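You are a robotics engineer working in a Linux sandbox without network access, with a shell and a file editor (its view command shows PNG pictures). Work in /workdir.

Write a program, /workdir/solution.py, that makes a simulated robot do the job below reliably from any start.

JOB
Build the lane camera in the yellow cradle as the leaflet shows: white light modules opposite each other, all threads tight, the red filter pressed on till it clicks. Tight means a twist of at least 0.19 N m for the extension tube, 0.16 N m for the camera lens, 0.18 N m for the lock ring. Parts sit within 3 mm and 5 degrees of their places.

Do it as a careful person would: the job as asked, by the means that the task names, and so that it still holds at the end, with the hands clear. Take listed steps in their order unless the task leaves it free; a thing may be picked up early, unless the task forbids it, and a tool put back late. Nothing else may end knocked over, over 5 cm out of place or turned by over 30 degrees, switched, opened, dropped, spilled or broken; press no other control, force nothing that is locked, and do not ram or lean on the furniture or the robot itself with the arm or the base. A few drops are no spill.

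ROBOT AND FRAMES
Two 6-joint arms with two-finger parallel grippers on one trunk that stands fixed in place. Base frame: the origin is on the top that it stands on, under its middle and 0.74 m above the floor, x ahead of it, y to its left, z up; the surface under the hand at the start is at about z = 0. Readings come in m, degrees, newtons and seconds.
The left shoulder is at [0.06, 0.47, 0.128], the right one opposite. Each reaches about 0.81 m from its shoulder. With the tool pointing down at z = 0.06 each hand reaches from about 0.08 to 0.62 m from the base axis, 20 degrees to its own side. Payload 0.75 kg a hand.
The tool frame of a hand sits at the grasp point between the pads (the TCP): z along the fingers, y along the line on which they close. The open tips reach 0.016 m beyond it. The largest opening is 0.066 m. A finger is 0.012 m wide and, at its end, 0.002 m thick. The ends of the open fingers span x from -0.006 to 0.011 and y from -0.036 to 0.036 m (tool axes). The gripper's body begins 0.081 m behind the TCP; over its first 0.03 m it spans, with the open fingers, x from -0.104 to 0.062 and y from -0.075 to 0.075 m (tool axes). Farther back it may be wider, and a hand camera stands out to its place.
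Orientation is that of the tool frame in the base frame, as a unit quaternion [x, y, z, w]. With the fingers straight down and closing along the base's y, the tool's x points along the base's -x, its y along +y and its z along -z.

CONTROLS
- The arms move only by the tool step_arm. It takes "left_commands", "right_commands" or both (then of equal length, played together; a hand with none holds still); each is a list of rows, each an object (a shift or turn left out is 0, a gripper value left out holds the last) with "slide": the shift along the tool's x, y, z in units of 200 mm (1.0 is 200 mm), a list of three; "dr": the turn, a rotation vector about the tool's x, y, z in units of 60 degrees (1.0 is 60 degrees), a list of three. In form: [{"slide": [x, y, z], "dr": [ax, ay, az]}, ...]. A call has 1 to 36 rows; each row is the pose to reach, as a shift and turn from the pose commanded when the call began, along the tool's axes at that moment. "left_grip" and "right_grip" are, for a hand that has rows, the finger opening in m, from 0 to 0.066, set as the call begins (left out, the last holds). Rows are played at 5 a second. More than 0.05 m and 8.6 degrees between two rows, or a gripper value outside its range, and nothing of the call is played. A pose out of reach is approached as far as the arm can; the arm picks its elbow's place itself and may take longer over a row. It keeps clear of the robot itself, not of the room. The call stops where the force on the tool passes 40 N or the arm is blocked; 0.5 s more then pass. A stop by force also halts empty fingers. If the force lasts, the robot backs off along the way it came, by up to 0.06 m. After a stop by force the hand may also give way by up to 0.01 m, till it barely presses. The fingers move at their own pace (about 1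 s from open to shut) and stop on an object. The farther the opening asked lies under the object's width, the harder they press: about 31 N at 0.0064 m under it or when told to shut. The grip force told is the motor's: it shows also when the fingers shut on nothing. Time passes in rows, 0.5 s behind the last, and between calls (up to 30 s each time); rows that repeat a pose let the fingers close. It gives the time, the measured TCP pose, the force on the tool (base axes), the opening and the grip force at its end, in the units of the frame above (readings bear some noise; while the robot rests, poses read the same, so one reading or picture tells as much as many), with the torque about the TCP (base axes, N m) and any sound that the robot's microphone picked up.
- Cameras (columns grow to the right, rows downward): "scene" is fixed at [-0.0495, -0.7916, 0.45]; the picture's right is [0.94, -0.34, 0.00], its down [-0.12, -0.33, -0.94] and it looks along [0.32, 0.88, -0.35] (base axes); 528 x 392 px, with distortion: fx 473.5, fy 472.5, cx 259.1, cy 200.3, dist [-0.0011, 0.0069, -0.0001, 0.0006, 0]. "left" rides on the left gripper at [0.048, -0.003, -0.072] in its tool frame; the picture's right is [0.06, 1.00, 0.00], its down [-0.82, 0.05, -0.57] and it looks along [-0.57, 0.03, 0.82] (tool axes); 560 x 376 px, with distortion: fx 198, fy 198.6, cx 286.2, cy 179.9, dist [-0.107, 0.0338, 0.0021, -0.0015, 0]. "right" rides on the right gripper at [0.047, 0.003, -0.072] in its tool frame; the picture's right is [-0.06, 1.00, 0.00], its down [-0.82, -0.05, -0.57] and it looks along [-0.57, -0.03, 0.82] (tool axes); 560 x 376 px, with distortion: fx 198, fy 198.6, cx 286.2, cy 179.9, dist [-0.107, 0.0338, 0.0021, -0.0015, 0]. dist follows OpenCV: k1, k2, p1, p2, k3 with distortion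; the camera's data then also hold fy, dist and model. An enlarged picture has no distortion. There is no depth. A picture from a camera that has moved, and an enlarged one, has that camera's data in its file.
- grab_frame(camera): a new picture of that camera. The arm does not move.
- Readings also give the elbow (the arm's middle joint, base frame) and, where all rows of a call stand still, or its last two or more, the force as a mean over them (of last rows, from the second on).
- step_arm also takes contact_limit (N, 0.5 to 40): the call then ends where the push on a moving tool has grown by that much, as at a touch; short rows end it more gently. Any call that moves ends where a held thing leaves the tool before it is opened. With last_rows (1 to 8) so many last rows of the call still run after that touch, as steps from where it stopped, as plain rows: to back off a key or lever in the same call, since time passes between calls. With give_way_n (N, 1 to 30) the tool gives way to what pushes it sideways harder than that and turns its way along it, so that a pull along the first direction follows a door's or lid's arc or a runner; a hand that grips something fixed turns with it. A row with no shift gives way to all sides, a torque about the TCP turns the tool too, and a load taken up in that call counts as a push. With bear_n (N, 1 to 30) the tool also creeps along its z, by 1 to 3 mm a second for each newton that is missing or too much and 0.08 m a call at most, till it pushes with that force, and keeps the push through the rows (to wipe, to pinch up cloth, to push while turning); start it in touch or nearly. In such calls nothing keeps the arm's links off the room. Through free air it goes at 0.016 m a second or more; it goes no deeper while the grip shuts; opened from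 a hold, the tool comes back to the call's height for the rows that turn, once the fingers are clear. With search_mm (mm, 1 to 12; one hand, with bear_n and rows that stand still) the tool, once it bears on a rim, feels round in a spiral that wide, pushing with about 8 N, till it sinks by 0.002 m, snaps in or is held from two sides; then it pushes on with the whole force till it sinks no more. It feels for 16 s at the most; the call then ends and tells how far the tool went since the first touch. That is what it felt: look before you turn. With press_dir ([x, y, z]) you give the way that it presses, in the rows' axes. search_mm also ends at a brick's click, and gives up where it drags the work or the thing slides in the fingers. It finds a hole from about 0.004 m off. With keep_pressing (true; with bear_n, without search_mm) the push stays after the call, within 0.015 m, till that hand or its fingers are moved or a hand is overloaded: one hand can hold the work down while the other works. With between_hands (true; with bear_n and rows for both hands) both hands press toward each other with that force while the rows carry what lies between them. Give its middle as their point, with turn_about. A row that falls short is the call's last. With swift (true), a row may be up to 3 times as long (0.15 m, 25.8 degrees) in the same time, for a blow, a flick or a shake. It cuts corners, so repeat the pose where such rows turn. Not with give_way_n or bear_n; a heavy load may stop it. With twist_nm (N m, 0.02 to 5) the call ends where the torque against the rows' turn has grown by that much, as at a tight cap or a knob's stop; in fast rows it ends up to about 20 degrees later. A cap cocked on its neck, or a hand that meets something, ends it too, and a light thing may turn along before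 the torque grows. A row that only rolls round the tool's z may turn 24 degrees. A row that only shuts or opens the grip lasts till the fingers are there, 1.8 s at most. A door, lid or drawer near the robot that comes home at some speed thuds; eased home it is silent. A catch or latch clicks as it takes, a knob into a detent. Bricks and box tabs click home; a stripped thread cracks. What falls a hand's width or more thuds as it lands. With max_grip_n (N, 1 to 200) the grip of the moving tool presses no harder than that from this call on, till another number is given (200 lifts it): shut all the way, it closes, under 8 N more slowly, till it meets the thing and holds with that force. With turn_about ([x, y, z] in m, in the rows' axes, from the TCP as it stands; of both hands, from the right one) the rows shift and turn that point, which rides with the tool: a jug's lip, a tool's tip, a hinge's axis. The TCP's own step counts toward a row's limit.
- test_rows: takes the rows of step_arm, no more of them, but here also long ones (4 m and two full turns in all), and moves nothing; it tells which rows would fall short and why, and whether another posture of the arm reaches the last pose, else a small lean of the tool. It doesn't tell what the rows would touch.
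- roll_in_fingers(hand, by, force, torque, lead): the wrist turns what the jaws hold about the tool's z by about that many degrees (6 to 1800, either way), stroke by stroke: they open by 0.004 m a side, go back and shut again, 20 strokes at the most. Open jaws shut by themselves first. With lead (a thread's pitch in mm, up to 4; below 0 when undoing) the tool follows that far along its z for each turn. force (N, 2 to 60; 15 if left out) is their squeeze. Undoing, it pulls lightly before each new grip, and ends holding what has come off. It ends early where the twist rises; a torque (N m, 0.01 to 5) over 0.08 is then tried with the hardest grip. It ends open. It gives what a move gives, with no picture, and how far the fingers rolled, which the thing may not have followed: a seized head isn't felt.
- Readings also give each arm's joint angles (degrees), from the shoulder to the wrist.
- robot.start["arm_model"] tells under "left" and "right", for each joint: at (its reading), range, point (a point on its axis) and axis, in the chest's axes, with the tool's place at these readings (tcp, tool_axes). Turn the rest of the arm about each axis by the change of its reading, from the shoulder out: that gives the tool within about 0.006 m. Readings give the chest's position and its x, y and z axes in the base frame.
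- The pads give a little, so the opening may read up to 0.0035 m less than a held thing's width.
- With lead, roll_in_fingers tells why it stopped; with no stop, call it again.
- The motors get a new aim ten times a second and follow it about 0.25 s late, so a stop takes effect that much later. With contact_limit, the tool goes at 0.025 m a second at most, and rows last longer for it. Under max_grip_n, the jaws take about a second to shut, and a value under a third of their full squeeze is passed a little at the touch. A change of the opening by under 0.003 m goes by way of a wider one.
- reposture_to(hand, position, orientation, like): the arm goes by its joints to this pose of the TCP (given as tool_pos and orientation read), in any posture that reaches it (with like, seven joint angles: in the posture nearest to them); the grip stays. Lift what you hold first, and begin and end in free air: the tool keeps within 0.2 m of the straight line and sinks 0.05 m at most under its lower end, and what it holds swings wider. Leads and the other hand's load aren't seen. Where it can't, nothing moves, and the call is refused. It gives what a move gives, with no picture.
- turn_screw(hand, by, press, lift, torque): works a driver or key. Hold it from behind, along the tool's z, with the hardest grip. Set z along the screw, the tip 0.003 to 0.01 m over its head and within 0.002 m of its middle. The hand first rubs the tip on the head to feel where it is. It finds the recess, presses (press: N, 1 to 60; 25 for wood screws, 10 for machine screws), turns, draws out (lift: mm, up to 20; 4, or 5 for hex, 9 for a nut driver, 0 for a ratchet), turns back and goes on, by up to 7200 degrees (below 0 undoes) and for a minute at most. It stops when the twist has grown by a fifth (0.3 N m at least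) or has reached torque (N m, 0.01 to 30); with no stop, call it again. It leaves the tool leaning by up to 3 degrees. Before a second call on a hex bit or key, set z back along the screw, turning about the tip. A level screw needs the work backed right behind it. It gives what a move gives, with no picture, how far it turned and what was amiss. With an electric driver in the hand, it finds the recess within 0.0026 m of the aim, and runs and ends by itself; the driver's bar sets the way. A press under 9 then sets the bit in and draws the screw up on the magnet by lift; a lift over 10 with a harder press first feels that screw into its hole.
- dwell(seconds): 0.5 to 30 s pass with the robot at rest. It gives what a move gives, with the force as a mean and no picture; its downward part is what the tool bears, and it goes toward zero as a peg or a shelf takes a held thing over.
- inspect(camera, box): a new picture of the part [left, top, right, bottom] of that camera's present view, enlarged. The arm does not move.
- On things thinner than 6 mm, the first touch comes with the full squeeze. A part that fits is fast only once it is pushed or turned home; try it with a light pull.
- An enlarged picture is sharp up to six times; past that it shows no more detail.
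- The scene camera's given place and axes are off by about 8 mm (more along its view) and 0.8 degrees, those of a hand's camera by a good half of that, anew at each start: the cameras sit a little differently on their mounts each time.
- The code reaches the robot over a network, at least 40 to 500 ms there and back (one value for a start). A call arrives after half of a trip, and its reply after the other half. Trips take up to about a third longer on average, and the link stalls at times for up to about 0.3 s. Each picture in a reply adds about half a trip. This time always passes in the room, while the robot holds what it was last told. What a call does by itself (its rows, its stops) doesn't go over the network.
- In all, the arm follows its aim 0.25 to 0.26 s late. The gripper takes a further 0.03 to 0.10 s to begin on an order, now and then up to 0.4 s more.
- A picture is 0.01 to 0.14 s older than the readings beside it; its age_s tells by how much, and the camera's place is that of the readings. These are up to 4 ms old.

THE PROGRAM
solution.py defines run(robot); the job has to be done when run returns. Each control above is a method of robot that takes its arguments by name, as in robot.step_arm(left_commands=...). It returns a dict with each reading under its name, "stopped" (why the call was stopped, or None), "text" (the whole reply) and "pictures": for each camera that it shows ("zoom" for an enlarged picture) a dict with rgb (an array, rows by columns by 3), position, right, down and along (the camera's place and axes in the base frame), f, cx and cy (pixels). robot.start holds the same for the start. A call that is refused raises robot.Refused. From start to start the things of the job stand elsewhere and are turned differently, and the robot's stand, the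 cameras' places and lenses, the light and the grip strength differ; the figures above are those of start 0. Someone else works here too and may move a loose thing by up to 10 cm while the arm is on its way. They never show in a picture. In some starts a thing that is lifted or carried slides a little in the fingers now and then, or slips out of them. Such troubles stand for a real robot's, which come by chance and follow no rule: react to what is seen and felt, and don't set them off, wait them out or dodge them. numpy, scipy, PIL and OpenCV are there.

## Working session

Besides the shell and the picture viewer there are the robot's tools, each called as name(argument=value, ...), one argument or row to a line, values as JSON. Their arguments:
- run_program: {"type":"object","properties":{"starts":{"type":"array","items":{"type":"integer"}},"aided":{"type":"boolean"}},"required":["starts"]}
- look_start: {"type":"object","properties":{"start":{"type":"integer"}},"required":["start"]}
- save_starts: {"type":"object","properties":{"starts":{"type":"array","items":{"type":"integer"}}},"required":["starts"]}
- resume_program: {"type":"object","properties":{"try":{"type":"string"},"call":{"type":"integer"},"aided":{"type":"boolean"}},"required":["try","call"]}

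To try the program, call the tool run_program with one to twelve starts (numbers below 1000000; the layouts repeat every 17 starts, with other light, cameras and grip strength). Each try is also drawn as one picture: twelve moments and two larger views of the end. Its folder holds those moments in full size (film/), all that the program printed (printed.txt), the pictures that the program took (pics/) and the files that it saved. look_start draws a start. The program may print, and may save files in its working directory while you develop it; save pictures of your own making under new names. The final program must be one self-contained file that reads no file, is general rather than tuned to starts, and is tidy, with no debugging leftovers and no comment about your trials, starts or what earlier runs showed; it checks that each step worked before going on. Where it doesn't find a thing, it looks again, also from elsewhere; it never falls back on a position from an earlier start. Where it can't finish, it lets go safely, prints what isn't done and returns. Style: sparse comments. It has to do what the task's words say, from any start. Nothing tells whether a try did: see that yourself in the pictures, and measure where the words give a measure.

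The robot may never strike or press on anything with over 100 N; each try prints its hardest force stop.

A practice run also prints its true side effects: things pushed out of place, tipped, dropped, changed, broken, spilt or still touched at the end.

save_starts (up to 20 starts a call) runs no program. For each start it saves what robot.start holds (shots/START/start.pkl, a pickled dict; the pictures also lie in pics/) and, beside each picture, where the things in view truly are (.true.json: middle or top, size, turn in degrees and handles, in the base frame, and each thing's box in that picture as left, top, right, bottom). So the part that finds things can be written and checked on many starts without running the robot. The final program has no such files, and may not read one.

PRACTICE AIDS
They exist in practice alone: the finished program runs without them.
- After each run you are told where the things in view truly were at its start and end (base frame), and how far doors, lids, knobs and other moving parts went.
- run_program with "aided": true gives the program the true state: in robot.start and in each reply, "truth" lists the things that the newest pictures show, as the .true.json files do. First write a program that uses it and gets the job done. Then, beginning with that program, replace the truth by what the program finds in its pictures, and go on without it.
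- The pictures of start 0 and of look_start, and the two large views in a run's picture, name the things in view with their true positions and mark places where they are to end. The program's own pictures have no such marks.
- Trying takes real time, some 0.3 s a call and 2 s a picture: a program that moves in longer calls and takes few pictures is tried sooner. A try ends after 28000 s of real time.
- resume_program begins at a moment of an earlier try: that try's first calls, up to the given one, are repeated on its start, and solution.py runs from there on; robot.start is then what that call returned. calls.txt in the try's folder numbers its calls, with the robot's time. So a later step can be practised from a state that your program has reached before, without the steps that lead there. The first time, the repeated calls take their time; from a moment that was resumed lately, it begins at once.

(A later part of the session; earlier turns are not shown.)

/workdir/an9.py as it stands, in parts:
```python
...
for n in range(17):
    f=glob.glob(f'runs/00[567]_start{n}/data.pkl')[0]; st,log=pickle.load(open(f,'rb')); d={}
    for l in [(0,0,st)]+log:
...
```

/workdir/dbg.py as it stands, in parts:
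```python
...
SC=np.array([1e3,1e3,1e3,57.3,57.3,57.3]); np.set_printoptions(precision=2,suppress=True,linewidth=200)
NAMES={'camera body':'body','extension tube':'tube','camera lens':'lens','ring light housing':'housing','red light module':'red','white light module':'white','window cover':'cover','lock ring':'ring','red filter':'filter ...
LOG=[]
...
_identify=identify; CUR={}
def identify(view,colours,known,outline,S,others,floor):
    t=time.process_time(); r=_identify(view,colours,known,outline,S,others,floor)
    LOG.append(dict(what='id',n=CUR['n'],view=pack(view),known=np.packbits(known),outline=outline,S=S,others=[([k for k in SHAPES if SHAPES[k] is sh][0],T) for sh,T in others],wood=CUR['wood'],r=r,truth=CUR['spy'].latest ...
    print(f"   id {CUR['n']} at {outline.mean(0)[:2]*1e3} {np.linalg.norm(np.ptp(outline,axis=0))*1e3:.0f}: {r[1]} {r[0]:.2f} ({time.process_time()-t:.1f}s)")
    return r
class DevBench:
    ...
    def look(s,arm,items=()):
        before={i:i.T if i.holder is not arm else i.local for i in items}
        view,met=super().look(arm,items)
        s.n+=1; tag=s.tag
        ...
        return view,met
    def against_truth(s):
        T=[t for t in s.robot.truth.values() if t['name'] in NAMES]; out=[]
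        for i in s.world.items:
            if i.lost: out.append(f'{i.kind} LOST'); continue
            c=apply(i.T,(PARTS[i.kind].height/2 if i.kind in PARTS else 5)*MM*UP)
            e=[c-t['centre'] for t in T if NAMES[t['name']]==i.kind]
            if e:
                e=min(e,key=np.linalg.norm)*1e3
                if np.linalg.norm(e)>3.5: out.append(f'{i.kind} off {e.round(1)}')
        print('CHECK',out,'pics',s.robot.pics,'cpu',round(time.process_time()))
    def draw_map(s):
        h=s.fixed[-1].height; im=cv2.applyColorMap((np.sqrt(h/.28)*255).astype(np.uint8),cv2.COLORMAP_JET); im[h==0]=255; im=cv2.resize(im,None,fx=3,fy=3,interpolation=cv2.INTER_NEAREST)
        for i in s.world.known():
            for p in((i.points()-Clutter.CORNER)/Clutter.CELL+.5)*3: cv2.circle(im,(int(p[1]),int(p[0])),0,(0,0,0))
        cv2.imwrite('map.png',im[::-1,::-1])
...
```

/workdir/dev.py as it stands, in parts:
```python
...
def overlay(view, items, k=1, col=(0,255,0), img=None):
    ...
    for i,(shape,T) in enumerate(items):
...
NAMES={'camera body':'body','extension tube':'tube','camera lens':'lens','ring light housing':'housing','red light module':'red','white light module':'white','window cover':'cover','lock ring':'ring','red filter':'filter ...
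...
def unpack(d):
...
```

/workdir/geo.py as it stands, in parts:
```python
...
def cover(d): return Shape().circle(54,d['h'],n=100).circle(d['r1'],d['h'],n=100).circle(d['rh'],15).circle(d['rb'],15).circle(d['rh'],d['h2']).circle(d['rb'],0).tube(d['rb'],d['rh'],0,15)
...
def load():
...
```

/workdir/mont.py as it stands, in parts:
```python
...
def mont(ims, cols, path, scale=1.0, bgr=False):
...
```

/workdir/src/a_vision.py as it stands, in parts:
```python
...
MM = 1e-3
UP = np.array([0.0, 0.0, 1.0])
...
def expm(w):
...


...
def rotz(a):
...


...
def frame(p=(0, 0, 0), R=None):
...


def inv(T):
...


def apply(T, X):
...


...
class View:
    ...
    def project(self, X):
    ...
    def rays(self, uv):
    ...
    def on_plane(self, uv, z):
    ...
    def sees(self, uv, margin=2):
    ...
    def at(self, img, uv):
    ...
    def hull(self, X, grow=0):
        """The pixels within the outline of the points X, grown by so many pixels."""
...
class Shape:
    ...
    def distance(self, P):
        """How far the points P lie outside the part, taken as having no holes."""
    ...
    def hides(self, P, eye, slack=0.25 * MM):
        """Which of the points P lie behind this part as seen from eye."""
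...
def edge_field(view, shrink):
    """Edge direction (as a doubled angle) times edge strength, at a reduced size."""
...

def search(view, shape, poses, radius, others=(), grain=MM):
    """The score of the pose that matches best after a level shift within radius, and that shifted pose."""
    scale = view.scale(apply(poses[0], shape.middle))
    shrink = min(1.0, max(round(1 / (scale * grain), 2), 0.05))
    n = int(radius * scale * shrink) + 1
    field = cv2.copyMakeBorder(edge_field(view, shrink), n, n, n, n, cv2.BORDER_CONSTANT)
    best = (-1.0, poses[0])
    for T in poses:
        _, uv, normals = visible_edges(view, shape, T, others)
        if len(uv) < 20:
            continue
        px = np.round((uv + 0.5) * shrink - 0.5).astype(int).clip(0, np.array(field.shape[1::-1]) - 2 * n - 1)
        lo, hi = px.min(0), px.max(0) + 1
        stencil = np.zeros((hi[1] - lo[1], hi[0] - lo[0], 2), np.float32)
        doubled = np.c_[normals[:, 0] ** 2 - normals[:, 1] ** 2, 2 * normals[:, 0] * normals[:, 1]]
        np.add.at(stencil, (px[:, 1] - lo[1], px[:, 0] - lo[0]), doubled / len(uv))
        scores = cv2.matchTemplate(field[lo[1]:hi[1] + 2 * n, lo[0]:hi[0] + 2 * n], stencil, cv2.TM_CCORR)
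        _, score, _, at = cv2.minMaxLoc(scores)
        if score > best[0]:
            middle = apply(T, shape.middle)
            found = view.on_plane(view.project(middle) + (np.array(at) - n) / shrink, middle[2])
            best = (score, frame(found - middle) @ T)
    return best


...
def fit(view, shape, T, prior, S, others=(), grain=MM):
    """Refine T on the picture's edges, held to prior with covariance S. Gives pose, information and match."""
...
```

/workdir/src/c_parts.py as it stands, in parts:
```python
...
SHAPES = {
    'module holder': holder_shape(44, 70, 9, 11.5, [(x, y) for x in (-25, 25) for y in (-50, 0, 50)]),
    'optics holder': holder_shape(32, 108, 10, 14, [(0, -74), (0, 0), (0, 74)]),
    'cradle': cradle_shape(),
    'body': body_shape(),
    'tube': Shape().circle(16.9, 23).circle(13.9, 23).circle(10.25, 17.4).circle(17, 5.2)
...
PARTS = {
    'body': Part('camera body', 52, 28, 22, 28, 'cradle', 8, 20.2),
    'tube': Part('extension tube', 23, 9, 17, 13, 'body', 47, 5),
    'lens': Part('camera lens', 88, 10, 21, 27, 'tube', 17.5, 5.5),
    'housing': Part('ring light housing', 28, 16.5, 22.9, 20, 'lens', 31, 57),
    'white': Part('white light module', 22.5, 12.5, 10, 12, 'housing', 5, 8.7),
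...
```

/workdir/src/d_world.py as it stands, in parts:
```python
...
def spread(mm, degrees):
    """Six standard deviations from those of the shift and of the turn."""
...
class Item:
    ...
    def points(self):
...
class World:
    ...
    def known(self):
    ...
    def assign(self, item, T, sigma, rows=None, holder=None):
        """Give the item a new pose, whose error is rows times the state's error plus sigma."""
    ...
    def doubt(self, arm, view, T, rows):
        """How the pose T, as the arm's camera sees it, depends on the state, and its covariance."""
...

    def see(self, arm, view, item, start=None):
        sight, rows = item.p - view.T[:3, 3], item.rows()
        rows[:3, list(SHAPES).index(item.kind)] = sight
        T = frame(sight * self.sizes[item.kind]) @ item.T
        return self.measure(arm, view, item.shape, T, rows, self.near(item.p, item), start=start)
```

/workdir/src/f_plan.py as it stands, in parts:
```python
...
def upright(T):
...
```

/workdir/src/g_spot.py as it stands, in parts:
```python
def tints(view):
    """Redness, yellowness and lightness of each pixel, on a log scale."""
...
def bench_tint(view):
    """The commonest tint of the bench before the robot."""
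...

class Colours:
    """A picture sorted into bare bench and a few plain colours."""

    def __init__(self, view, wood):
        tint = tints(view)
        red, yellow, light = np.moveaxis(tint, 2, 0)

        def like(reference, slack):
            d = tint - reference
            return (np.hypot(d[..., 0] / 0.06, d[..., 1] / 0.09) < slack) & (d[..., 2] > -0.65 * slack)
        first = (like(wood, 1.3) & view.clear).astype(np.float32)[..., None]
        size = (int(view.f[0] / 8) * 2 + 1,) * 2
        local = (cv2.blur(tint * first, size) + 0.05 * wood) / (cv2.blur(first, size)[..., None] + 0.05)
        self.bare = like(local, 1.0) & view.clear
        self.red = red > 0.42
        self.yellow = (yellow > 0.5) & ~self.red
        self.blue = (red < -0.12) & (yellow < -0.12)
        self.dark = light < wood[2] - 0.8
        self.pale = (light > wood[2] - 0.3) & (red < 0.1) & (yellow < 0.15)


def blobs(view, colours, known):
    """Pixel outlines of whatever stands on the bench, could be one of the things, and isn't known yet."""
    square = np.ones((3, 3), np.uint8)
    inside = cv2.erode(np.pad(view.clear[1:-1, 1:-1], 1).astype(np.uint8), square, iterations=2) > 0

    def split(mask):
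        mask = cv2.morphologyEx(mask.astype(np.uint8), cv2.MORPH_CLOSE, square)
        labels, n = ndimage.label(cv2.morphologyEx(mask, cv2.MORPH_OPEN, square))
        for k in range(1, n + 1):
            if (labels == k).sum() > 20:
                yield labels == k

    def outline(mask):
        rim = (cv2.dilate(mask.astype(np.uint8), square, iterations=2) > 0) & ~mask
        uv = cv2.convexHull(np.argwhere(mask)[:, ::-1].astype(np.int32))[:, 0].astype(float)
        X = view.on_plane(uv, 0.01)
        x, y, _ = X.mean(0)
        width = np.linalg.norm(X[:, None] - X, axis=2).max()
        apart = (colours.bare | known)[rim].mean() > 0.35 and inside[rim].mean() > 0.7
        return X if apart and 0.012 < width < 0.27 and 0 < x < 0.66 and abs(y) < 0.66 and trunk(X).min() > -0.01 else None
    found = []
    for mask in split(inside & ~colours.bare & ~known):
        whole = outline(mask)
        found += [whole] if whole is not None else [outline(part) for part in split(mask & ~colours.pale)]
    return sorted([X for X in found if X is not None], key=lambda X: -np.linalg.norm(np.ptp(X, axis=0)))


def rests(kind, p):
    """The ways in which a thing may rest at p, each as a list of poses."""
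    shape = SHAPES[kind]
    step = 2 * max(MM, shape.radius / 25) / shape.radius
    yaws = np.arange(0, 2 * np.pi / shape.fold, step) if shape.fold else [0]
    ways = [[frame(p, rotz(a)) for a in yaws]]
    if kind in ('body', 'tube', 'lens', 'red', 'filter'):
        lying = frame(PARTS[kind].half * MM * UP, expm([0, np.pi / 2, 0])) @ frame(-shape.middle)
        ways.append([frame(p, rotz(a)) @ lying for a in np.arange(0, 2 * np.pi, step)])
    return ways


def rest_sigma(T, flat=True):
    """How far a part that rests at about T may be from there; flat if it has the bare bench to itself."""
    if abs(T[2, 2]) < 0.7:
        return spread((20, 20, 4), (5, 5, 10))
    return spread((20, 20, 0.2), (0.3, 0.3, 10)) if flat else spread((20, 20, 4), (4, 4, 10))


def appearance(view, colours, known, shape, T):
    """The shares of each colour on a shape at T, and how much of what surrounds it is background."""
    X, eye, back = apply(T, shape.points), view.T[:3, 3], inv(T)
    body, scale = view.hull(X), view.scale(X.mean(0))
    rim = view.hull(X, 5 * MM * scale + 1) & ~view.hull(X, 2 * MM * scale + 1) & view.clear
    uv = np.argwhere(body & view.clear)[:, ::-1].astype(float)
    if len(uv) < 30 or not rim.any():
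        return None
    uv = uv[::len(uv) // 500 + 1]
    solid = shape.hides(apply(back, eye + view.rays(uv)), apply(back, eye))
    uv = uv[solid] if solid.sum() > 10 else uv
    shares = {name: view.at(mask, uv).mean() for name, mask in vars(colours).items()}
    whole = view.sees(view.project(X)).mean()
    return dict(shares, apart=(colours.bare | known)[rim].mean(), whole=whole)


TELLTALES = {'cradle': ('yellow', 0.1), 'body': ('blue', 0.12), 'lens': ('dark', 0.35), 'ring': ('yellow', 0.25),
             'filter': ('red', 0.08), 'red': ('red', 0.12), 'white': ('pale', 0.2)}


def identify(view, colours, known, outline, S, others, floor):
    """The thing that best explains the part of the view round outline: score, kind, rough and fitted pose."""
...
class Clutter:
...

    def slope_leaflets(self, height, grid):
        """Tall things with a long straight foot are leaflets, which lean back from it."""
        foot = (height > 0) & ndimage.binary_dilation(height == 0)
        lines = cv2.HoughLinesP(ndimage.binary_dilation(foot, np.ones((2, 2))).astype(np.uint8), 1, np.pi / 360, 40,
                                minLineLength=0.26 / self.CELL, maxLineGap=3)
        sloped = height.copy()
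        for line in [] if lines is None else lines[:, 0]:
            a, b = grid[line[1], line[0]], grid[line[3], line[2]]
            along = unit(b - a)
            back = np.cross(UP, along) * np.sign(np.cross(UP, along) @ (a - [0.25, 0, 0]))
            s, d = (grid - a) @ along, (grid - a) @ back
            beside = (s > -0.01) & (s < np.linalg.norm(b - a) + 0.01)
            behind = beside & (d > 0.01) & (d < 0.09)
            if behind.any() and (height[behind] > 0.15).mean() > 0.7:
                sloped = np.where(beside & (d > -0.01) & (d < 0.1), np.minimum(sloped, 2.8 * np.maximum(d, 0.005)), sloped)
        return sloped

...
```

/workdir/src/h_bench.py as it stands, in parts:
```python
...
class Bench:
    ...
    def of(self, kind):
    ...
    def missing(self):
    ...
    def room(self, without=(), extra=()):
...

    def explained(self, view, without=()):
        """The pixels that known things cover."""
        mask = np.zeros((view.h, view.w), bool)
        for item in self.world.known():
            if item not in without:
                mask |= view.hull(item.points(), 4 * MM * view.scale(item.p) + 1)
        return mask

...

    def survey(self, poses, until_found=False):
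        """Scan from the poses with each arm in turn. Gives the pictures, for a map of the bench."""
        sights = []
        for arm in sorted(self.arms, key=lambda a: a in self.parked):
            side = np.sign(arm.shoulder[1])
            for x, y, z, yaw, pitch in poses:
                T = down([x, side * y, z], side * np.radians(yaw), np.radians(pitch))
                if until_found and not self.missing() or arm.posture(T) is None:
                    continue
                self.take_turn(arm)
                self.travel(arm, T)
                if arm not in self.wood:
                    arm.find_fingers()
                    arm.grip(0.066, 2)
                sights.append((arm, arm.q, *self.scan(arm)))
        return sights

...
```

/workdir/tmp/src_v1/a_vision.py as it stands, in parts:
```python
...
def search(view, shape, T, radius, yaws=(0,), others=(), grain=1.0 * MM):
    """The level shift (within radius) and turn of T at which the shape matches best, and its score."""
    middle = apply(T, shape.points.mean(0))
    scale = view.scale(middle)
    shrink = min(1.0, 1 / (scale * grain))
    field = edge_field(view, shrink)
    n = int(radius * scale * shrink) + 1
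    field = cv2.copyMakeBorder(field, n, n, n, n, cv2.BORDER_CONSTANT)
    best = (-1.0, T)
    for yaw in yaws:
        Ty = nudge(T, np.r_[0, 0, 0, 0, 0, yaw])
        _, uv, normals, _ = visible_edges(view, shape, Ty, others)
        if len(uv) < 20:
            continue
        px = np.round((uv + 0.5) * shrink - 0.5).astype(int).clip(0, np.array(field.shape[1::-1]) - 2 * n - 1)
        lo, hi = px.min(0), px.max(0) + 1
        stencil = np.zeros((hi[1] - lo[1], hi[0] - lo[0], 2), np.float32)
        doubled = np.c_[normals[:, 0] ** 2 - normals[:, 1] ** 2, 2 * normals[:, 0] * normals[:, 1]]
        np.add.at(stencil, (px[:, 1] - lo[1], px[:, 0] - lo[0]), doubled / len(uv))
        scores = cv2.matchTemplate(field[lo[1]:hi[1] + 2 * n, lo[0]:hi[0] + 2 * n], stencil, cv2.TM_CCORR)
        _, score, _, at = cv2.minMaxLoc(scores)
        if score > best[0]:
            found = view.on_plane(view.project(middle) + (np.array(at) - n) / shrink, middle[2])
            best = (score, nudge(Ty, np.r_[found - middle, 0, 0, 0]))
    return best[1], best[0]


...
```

View /workdir/tmp/a.png

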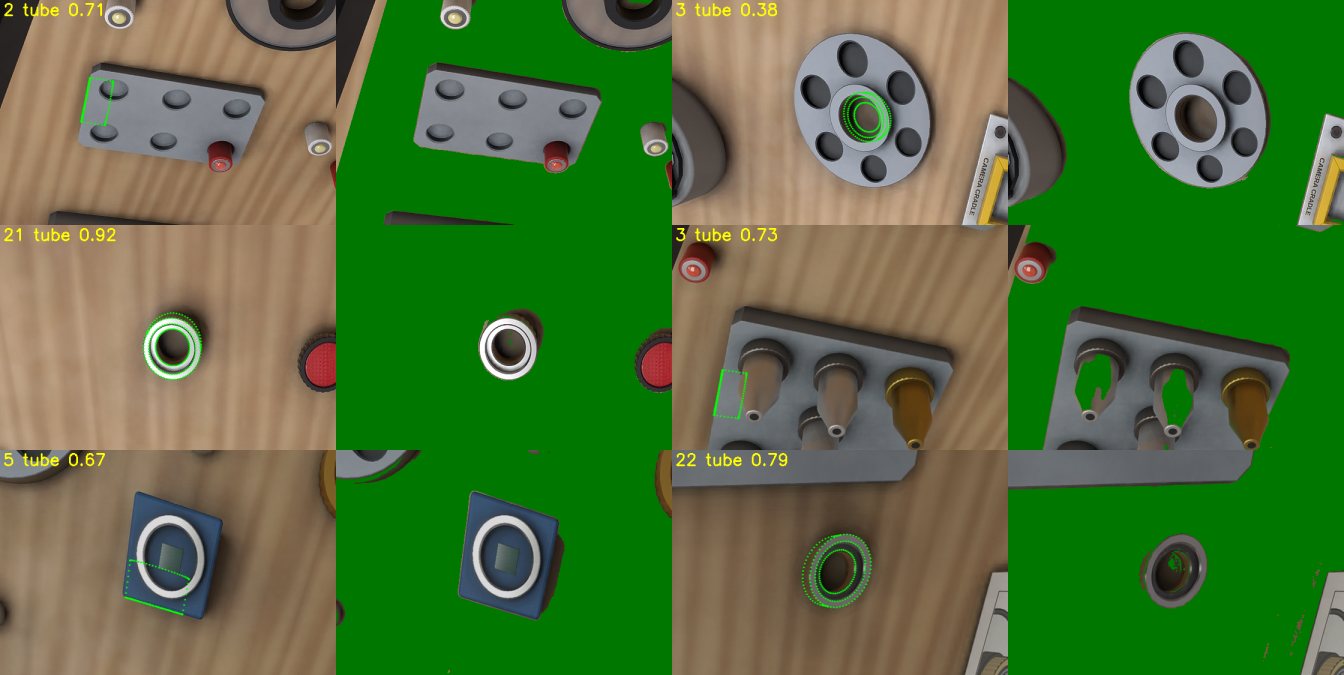

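View /workdir/tmp/b.png

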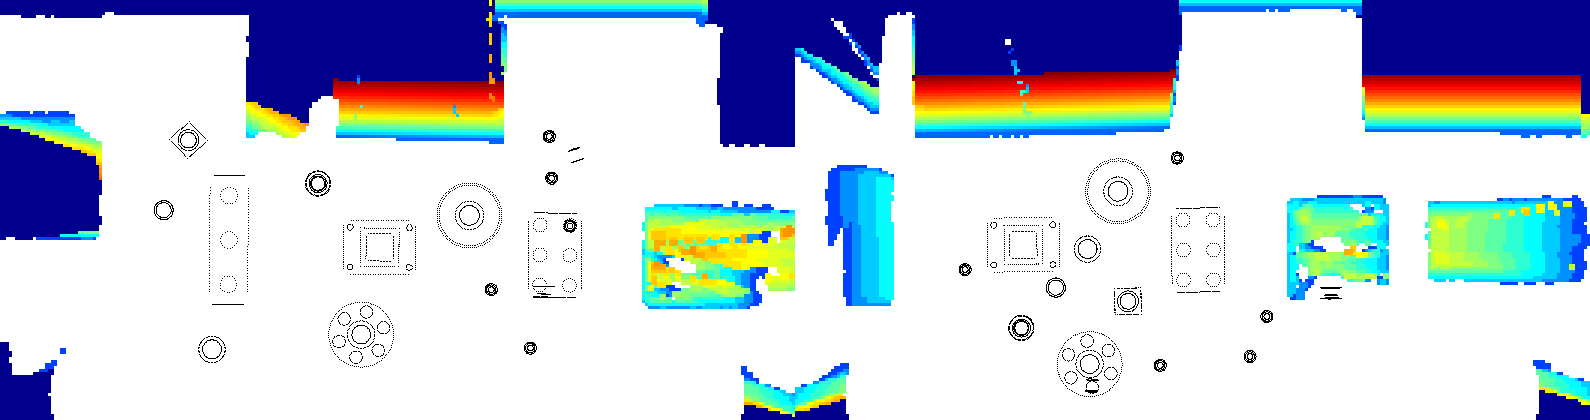

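```bash
cd /workdir && python3 - <<'EOF'
s=open('src/g_spot.py').read()
a=s.index("def rests("); b=s.index("    def slope_leaflets")
s=s[:a]+'''def rests(kind, p):
    """The ways in which a thing may rest at p, each as a list of poses."""
    shape = SHAPES[kind]
    step = max(2.5 * MM / shape.radius, 0.12)
    ways = [[frame(p, rotz(a)) for a in (np.arange(0, 2 * np.pi / shape.fold, step) if shape.fold else [0])]]
    if kind in ('body', 'tube', 'lens', 'red', 'white', 'filter'):
        lying = frame(PARTS[kind].half * MM * UP, expm([0, np.pi / 2, 0])) @ frame(-shape.middle)
        ways.append([frame(p, rotz(a)) @ lying for a in np.arange(0, 2 * np.pi, step)])
    return ways


def rest_sigma(T, flat=True):
    """How far a thing that rests at about T may be from there; flat if it has the bare bench to itself."""
    if abs(T[2, 2]) < 0.7:
        return spread((20, 20, 4), (5, 5, 10))
    return spread((20, 20, 0.2), (0.3, 0.3, 10)) if flat else spread((20, 20, 4), (4, 4, 10))


def appearance(view, masks, shape, T):
    """The share of each mask on a shape at T and just round it, and how much of the shape is in view."""
    X, eye, back = apply(T, shape.points), view.T[:3, 3], inv(T)
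    scale = view.scale(X.mean(0))
    rim = view.hull(X, 5 * MM * scale + 1) & ~view.hull(X, 2 * MM * scale + 1) & view.clear
    uv = np.argwhere(view.hull(X) & view.clear)[:, ::-1].astype(float)
    if len(uv) < 30 or not rim.any():
        return dict.fromkeys(masks, 0.0), dict.fromkeys(masks, 0.0), 0.0
    uv = uv[::len(uv) // 500 + 1]
    solid = shape.hides(apply(back, eye + view.rays(uv)), apply(back, eye))
    uv = uv[solid] if solid.sum() > 10 else uv
    return ({name: view.at(mask, uv).mean() for name, mask in masks.items()},
            {name: mask[rim].mean() for name, mask in masks.items()}, view.sees(view.project(X)).mean())


# A colour that each thing shows, and its least share.
TELLTALES = {'cradle': ('yellow', 0.1), 'body': ('blue', 0.15), 'lens': ('dark', 0.35), 'ring': ('yellow', 0.25),
             'filter': ('red', 0.08), 'red': ('red', 0.12), 'white': ('pale', 0.2)}


def identify(view, masks, outline, S, others, flat):
    """The thing that best explains what is new within outline: its score, kind, and rough and fitted poses."""
    width = np.linalg.norm(outline[:, None] - outline, axis=2).max()
    p = (outline.min(0) + outline.max(0)) / 2 * [1, 1, 0]
    new = view.hull(outline, 3) & view.clear & ~masks['bare'] & ~masks['part']
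    area = view.scale(p) ** -2
    tried = []
    for kind, shape in SHAPES.items():
        colour, least = TELLTALES.get(kind, (None, 0))
        size = shape.radius ** 2
        if shape.radius > 0.8 * width + 0.006 or new.sum() * area < 0.6 * size \\
                or colour and (new & masks[colour]).sum() * area < least * size \\
                or kind not in PARTS and any(shape is other for other, _ in others):
            continue
        grain = max(MM, shape.radius / 20)
        for poses in rests(kind, p):
            score, rough = search(view, shape, poses, max(width / 2 - 0.5 * shape.radius, 0) + 0.012, (), grain, new)
            tried.append((score, kind, rough, grain))
    best = (0.0, None, None, None)
    for _, kind, rough, grain in sorted(tried, key=lambda t: -t[0] * (1 + 8 * SHAPES[t[1]].radius))[:6]:
        prior = S + np.diag(rest_sigma(rough, kind not in PARTS or flat(rough[:3, 3])) ** 2)
        T, _, met = fit(view, SHAPES[kind], rough, rough, prior, others, grain)
        on, rim, whole = appearance(view, masks, SHAPES[kind], T)
        colour, least = TELLTALES.get(kind, ('bare', 0))
        if on[colour] < least or kind in ('white', 'tube') and max(on['red'], on['blue']) > 0.05:
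            continue
        plain = not upright(T) and kind in ('white', 'tube')
        apart = (rim['bare'] / 0.85) ** 2 if plain else min(rim['bare'] + rim['part'] + rim['plate'], 1) / 0.6
        score = met * np.prod(np.minimum([(1 - on['bare']) / 0.6, (1 - on['part']) / 0.6, apart, whole / 0.7], 1))
        score *= (1 if upright(T) else 0.9) * (1.25 if kind == 'body' else 1)
        if score > best[0]:
            best = (score, kind, rough, T)
    return best


class Clutter:
    """Whatever else stands on the bench, carved from pictures that show the bare bench past it."""
    CELL, CORNER, COUNT = 0.005, np.array([0.02, -0.66, 0.0]), (140, 265, 60)

    def __init__(self, sights, known):
        grid = np.moveaxis(np.indices(self.COUNT[:2] + (1,)), 0, -1)[:, :, 0] * self.CELL + self.CORNER
        unknown = known(grid.reshape(-1, 3) + 0.003 * UP).reshape(self.COUNT[:2]) > 0.012
        blocked, height = unknown.copy(), np.zeros(self.COUNT[:2])
        for z in np.arange(0, 0.275, 0.01):
            X = grid[blocked] + z * UP
            free, shown = np.zeros((2, len(X)))
            for view, bare in sights:
                uv = view.project(X)
                ok = view.sees(uv) & ((X - view.T[:3, 3]) @ view.T[:3, 2] > 0.05)
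                free += ok & view.at(bare, uv)
                shown += ok
            blocked[blocked] = (free < np.where(shown > 3, 2, 1)) & ((shown > 0) | (z < 0.1))
            if z == 0:
                blocked = ndimage.binary_opening(blocked, np.ones((2, 2)))
                footprint = ndimage.binary_closing(np.pad(blocked, 3, 'edge'), np.ones((5, 5)))[3:-3, 3:-3] & unknown
            height[blocked] = z + 0.01
        self.height = self.slope_leaflets(ndimage.maximum_filter(height, 7) * footprint, grid)
        solid = self.height[..., None] > np.arange(self.COUNT[2]) * self.CELL
        self.gaps = ndimage.distance_transform_edt(~solid) * self.CELL - self.CELL / 2

'''+s[b:]
s=s.replace('''class Colours:
    """A picture sorted into bare bench and a few plain colours."""

    def __init__(self, view, wood):
'''+s[s.index("        tint = tints(view)\n        red, yellow"):s.index("def blobs(")],'''def colours(view, wood):
    """Masks of the bare bench and of a few plain colours."""
    tint = tints(view)
    red, yellow, light = np.moveaxis(tint, 2, 0)

    def like(reference, slack):
        d = tint - reference
        return (np.hypot(d[..., 0] / 0.06, d[..., 1] / 0.09) < slack) & (d[..., 2] > -0.65 * slack) & view.clear
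    first = like(wood, 1.3).astype(np.float32)
    size = (int(view.f[0] / 8) * 2 + 1,) * 2
    local = (cv2.blur(tint * first[..., None], size) + 0.05 * wood) / (cv2.blur(first, size)[..., None] + 0.05)
    return dict(bare=like(local, 1.0), red=red > 0.42, yellow=(yellow > 0.5) & (red < 0.42),
                blue=(red < -0.15) & (yellow < -0.15), dark=light < wood[2] - 0.8,
                pale=(light > wood[2] - 0.3) & (red < 0.1) & (yellow < 0.15))


''')
s=s.replace("def blobs(view, colours, known):","def blobs(view, masks):").replace("Pixel outlines of whatever","Outlines of whatever")
s=s.replace("    square = np.ones((3, 3), np.uint8)\n    inside","    square, background = np.ones((3, 3), np.uint8), masks['bare'] | masks['part'] | masks['plate']\n    inside")
s=s.replace("(colours.bare | known)[rim].mean() > 0.35","background[rim].mean() > 0.35").replace("split(inside & ~colours.bare & ~known)","split(inside & ~background)").replace("~colours.pale","~masks['pale']")
open('src/g_spot.py','w').write(s)

s=open('src/a_vision.py').read()
s=s.replace("def search(view, shape, poses, radius, others=(), grain=MM):","def search(view, shape, poses, radius, others=(), grain=MM, within=None):")
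s=s.replace("""    field = cv2.copyMakeBorder(edge_field(view, shrink), n, n, n, n, cv2.BORDER_CONSTANT)
""","""    field = edge_field(view, shrink)
    if within is not None:
        small = cv2.resize(within.astype(np.uint8) * 255, field.shape[1::-1], interpolation=cv2.INTER_AREA)
        field = field * (cv2.dilate(small, np.ones((5, 5))) > 0)[..., None]
    field = cv2.copyMakeBorder(field, n, n, n, n, cv2.BORDER_CONSTANT)
""")
s=s.replace("    best = (-1.0, poses[0])\n","    best, move = (-1.0, poses[0]), np.zeros(2)\n")
s=s.replace("""            middle = apply(T, shape.middle)
            found = view.on_plane(view.project(middle) + (np.array(at) - n) / shrink, middle[2])
            best = (score, frame(found - middle) @ T)
    return best
""","""            best, move = (score, T), (np.array(at) - n) / shrink
    middle = apply(best[1], shape.middle)
    return best[0], frame(view.on_plane(view.project(middle) + move, middle[2]) - middle) @ best[1]
""")
open('src/a_vision.py','w').write(s)

s=open('src/h_bench.py').read()
a=s.index("    def explained("); b=s.index("    def survey(")
s=s[:a]+'''    def covered(self, view):
        """Masks of the pixels that known holders and other known things cover."""
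        masks = {name: np.zeros((view.h, view.w), bool) for name in ('plate', 'part')}
        for item in self.world.known():
            masks['plate' if 'holder' in item.kind else 'part'] |= view.hull(item.points(), 3 * MM * view.scale(item.p) + 1)
        return masks

    def flat(self, p):
        """Whether a part at p is too far from the holders and the cradle to lean on them."""
        return all(i.shape.distance(apply(inv(i.T), p[None] * [1, 1, 0]))[0] > 0.025
                   for i in self.world.known() if i.kind not in PARTS)

    def examine(self, arm, outline):
        """Look closely at something unknown, and take in the missing things that it proves to be."""
        view = arm.look(np.vstack([outline + d for d in ((0.01, 0.01, -0.01), (-0.01, -0.01, 0))]))
        masks, p = colours(view, self.wood[arm]), outline.mean(0)
        self.strange.append(p)
        while self.missing():
            S = self.world.doubt(arm, view, frame(p), 0)[1]
            score, kind, rough, T = identify(view, {**masks, **self.covered(view)}, outline, S, self.world.near(p), self.flat)
            item = next((i for i in self.of(kind) if i.lost), None)
            if score < 0.55 or item is None:
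                return
            self.world.assign(item, rough, rest_sigma(rough, kind not in PARTS or self.flat(rough[:3, 3])))
            if self.world.see(arm, view, item, T, 0.4) < 0.4:
                item.lost = True
                return

    def scan(self, arm):
        """Take a whole picture; note what has gone from its place and examine what is new."""
        view, met = self.look(arm)
        if arm not in self.wood:
            self.wood[arm] = bench_tint(view)
        masks = colours(view, self.wood[arm])
        for item in met:
            if item.kind in PARTS and item.holder is None and met[item] < 0.4:
                on, _, whole = appearance(view, masks, item.shape, item.T)
                item.lost = whole > 0.9 and on['bare'] > 0.85
        for outline in blobs(view, {**masks, **self.covered(view)}):
            tried = sum(np.linalg.norm(outline.mean(0) - p) < 0.03 for p in self.strange)
            if self.missing() and tried < 2:
                self.examine(arm, outline)
        return view, masks['bare']

'''+s[b:]
a=s.index("        square = np.ones((3, 3), np.uint8)\n        self.fixed.append")
s=s[:a]+'''        self.fixed.append(Clutter([(view, ndimage.binary_opening(bare, np.ones((5, 5)))) for _, _, view, bare in sights],
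                                  self.room().aside))
'''
open('src/h_bench.py','w').write(s)
s=open('src/d_world.py').read()
s=s.replace("def see(self, arm, view, item, start=None):","def see(self, arm, view, item, start=None, need=0.5):").replace("self.near(item.p, item), start=start)","self.near(item.p, item), need, start)")
open('src/d_world.py','w').write(s)
s=open('dbg.py').read()
s=s.replace("def identify(view,colours,known,outline,S,others,floor):","def identify(view,masks,outline,S,others,floor):").replace("_identify(view,colours,known,outline","_identify(view,masks,outline").replace("known=np.packbits(known),","")
s=s.replace("if np.linalg.norm(e)>3.5: out.append(f'{i.kind} off {e.round(1)}')\n","E.append((i.kind,e))\n        m=np.median([e for _,e in E],0); out+=[f'{k} off {(e-m).round(1)}' for k,e in E if np.linalg.norm(e-m)>5]\n").replace("; out=[]\n","; out=[]; E=[]\n")
s=s.replace("np.sqrt(h/.28)*255","np.sqrt(h/.285)*255")
open('dbg.py','w').write(s)
EOF
cat > an_id.py <<'EOF'
# replay identify on logged zooms and compare with the truth
exec(open('dev.py').read())
import time
NM=dict(NAMES,**{'module holder':'module holder','optics holder':'optics holder'})
ims=[]; tt=0; n=0
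for f in sorted(glob.glob(sys.argv[1]+'/data.pkl')):
    st,log=pickle.load(open(f,'rb')); last=None
    for l in log:
        if l['what']!='id': continue
        v=unpack(l['view']); others=[(SHAPES[k],T) for k,T in l['others']]
        m=colours(v,l['wood']); m.update({k:np.zeros((v.h,v.w),bool) for k in('plate','part')})
        for k,T in l['others']: m['plate' if 'holder' in k else 'part']|=v.hull(apply(T,SHAPES[k].points),3*MM*v.scale(T[:3,3])+1)
        flat=lambda p: all(SHAPES[k].distance(apply(inv(T),p[None]*[1,1,0]))[0]>.025 for k,T in l['others'] if k not in PARTS)
        t=time.process_time(); sc,k,_,T=identify(v,m,l['outline'],l['S'],others,flat); tt+=time.process_time()-t; n+=1
        c=l['outline'].mean(0); r=np.linalg.norm(np.ptp(l['outline'],axis=0))/2+.02
        near=[NM[t['name']] for t in l['truth'] if t['name'] in NM and np.hypot(*(t['centre'][:2]-c[:2]))<r]
        ok=k in near or k=='cradle'
        if k and sc>.45 and not ok or sc<.62 and near and l['n']!=last and len(near)>sum(np.linalg.norm(T_[:2,3]-c[:2])<r for k_,T_ in l['others'] if k_!='cradle'):
            print(f[5:17],l['n'],near,k,round(sc,2))
            im=overlay(v,[(SHAPES[k],T)]) if k else v.rgb.copy(); cv2.putText(im,f"{f[14:17]} {l['n']} {k} {sc:.2f}",(5,25),0,.9,(255,255,0),2); ims.append(im)
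        last=l['n']
print(n,tt/n)
if ims: mont(ims[:20],5,'tmp/a.png',.6)
EOF
python3 an_id.py 'runs/015*'
```

```text
015_start0/d 2 ['red'] module holder 0.84
015_start0/d 3 ['housing'] housing 0.59
015_start0/d 14 ['tube', 'filter'] optics holder 0.9
015_start0/d 16 ['ring'] filter 0.27
015_start6/d 2 [] module holder 0.87
015_start6/d 18 ['lens'] lens 0.51
65 0.8238279750153849
```

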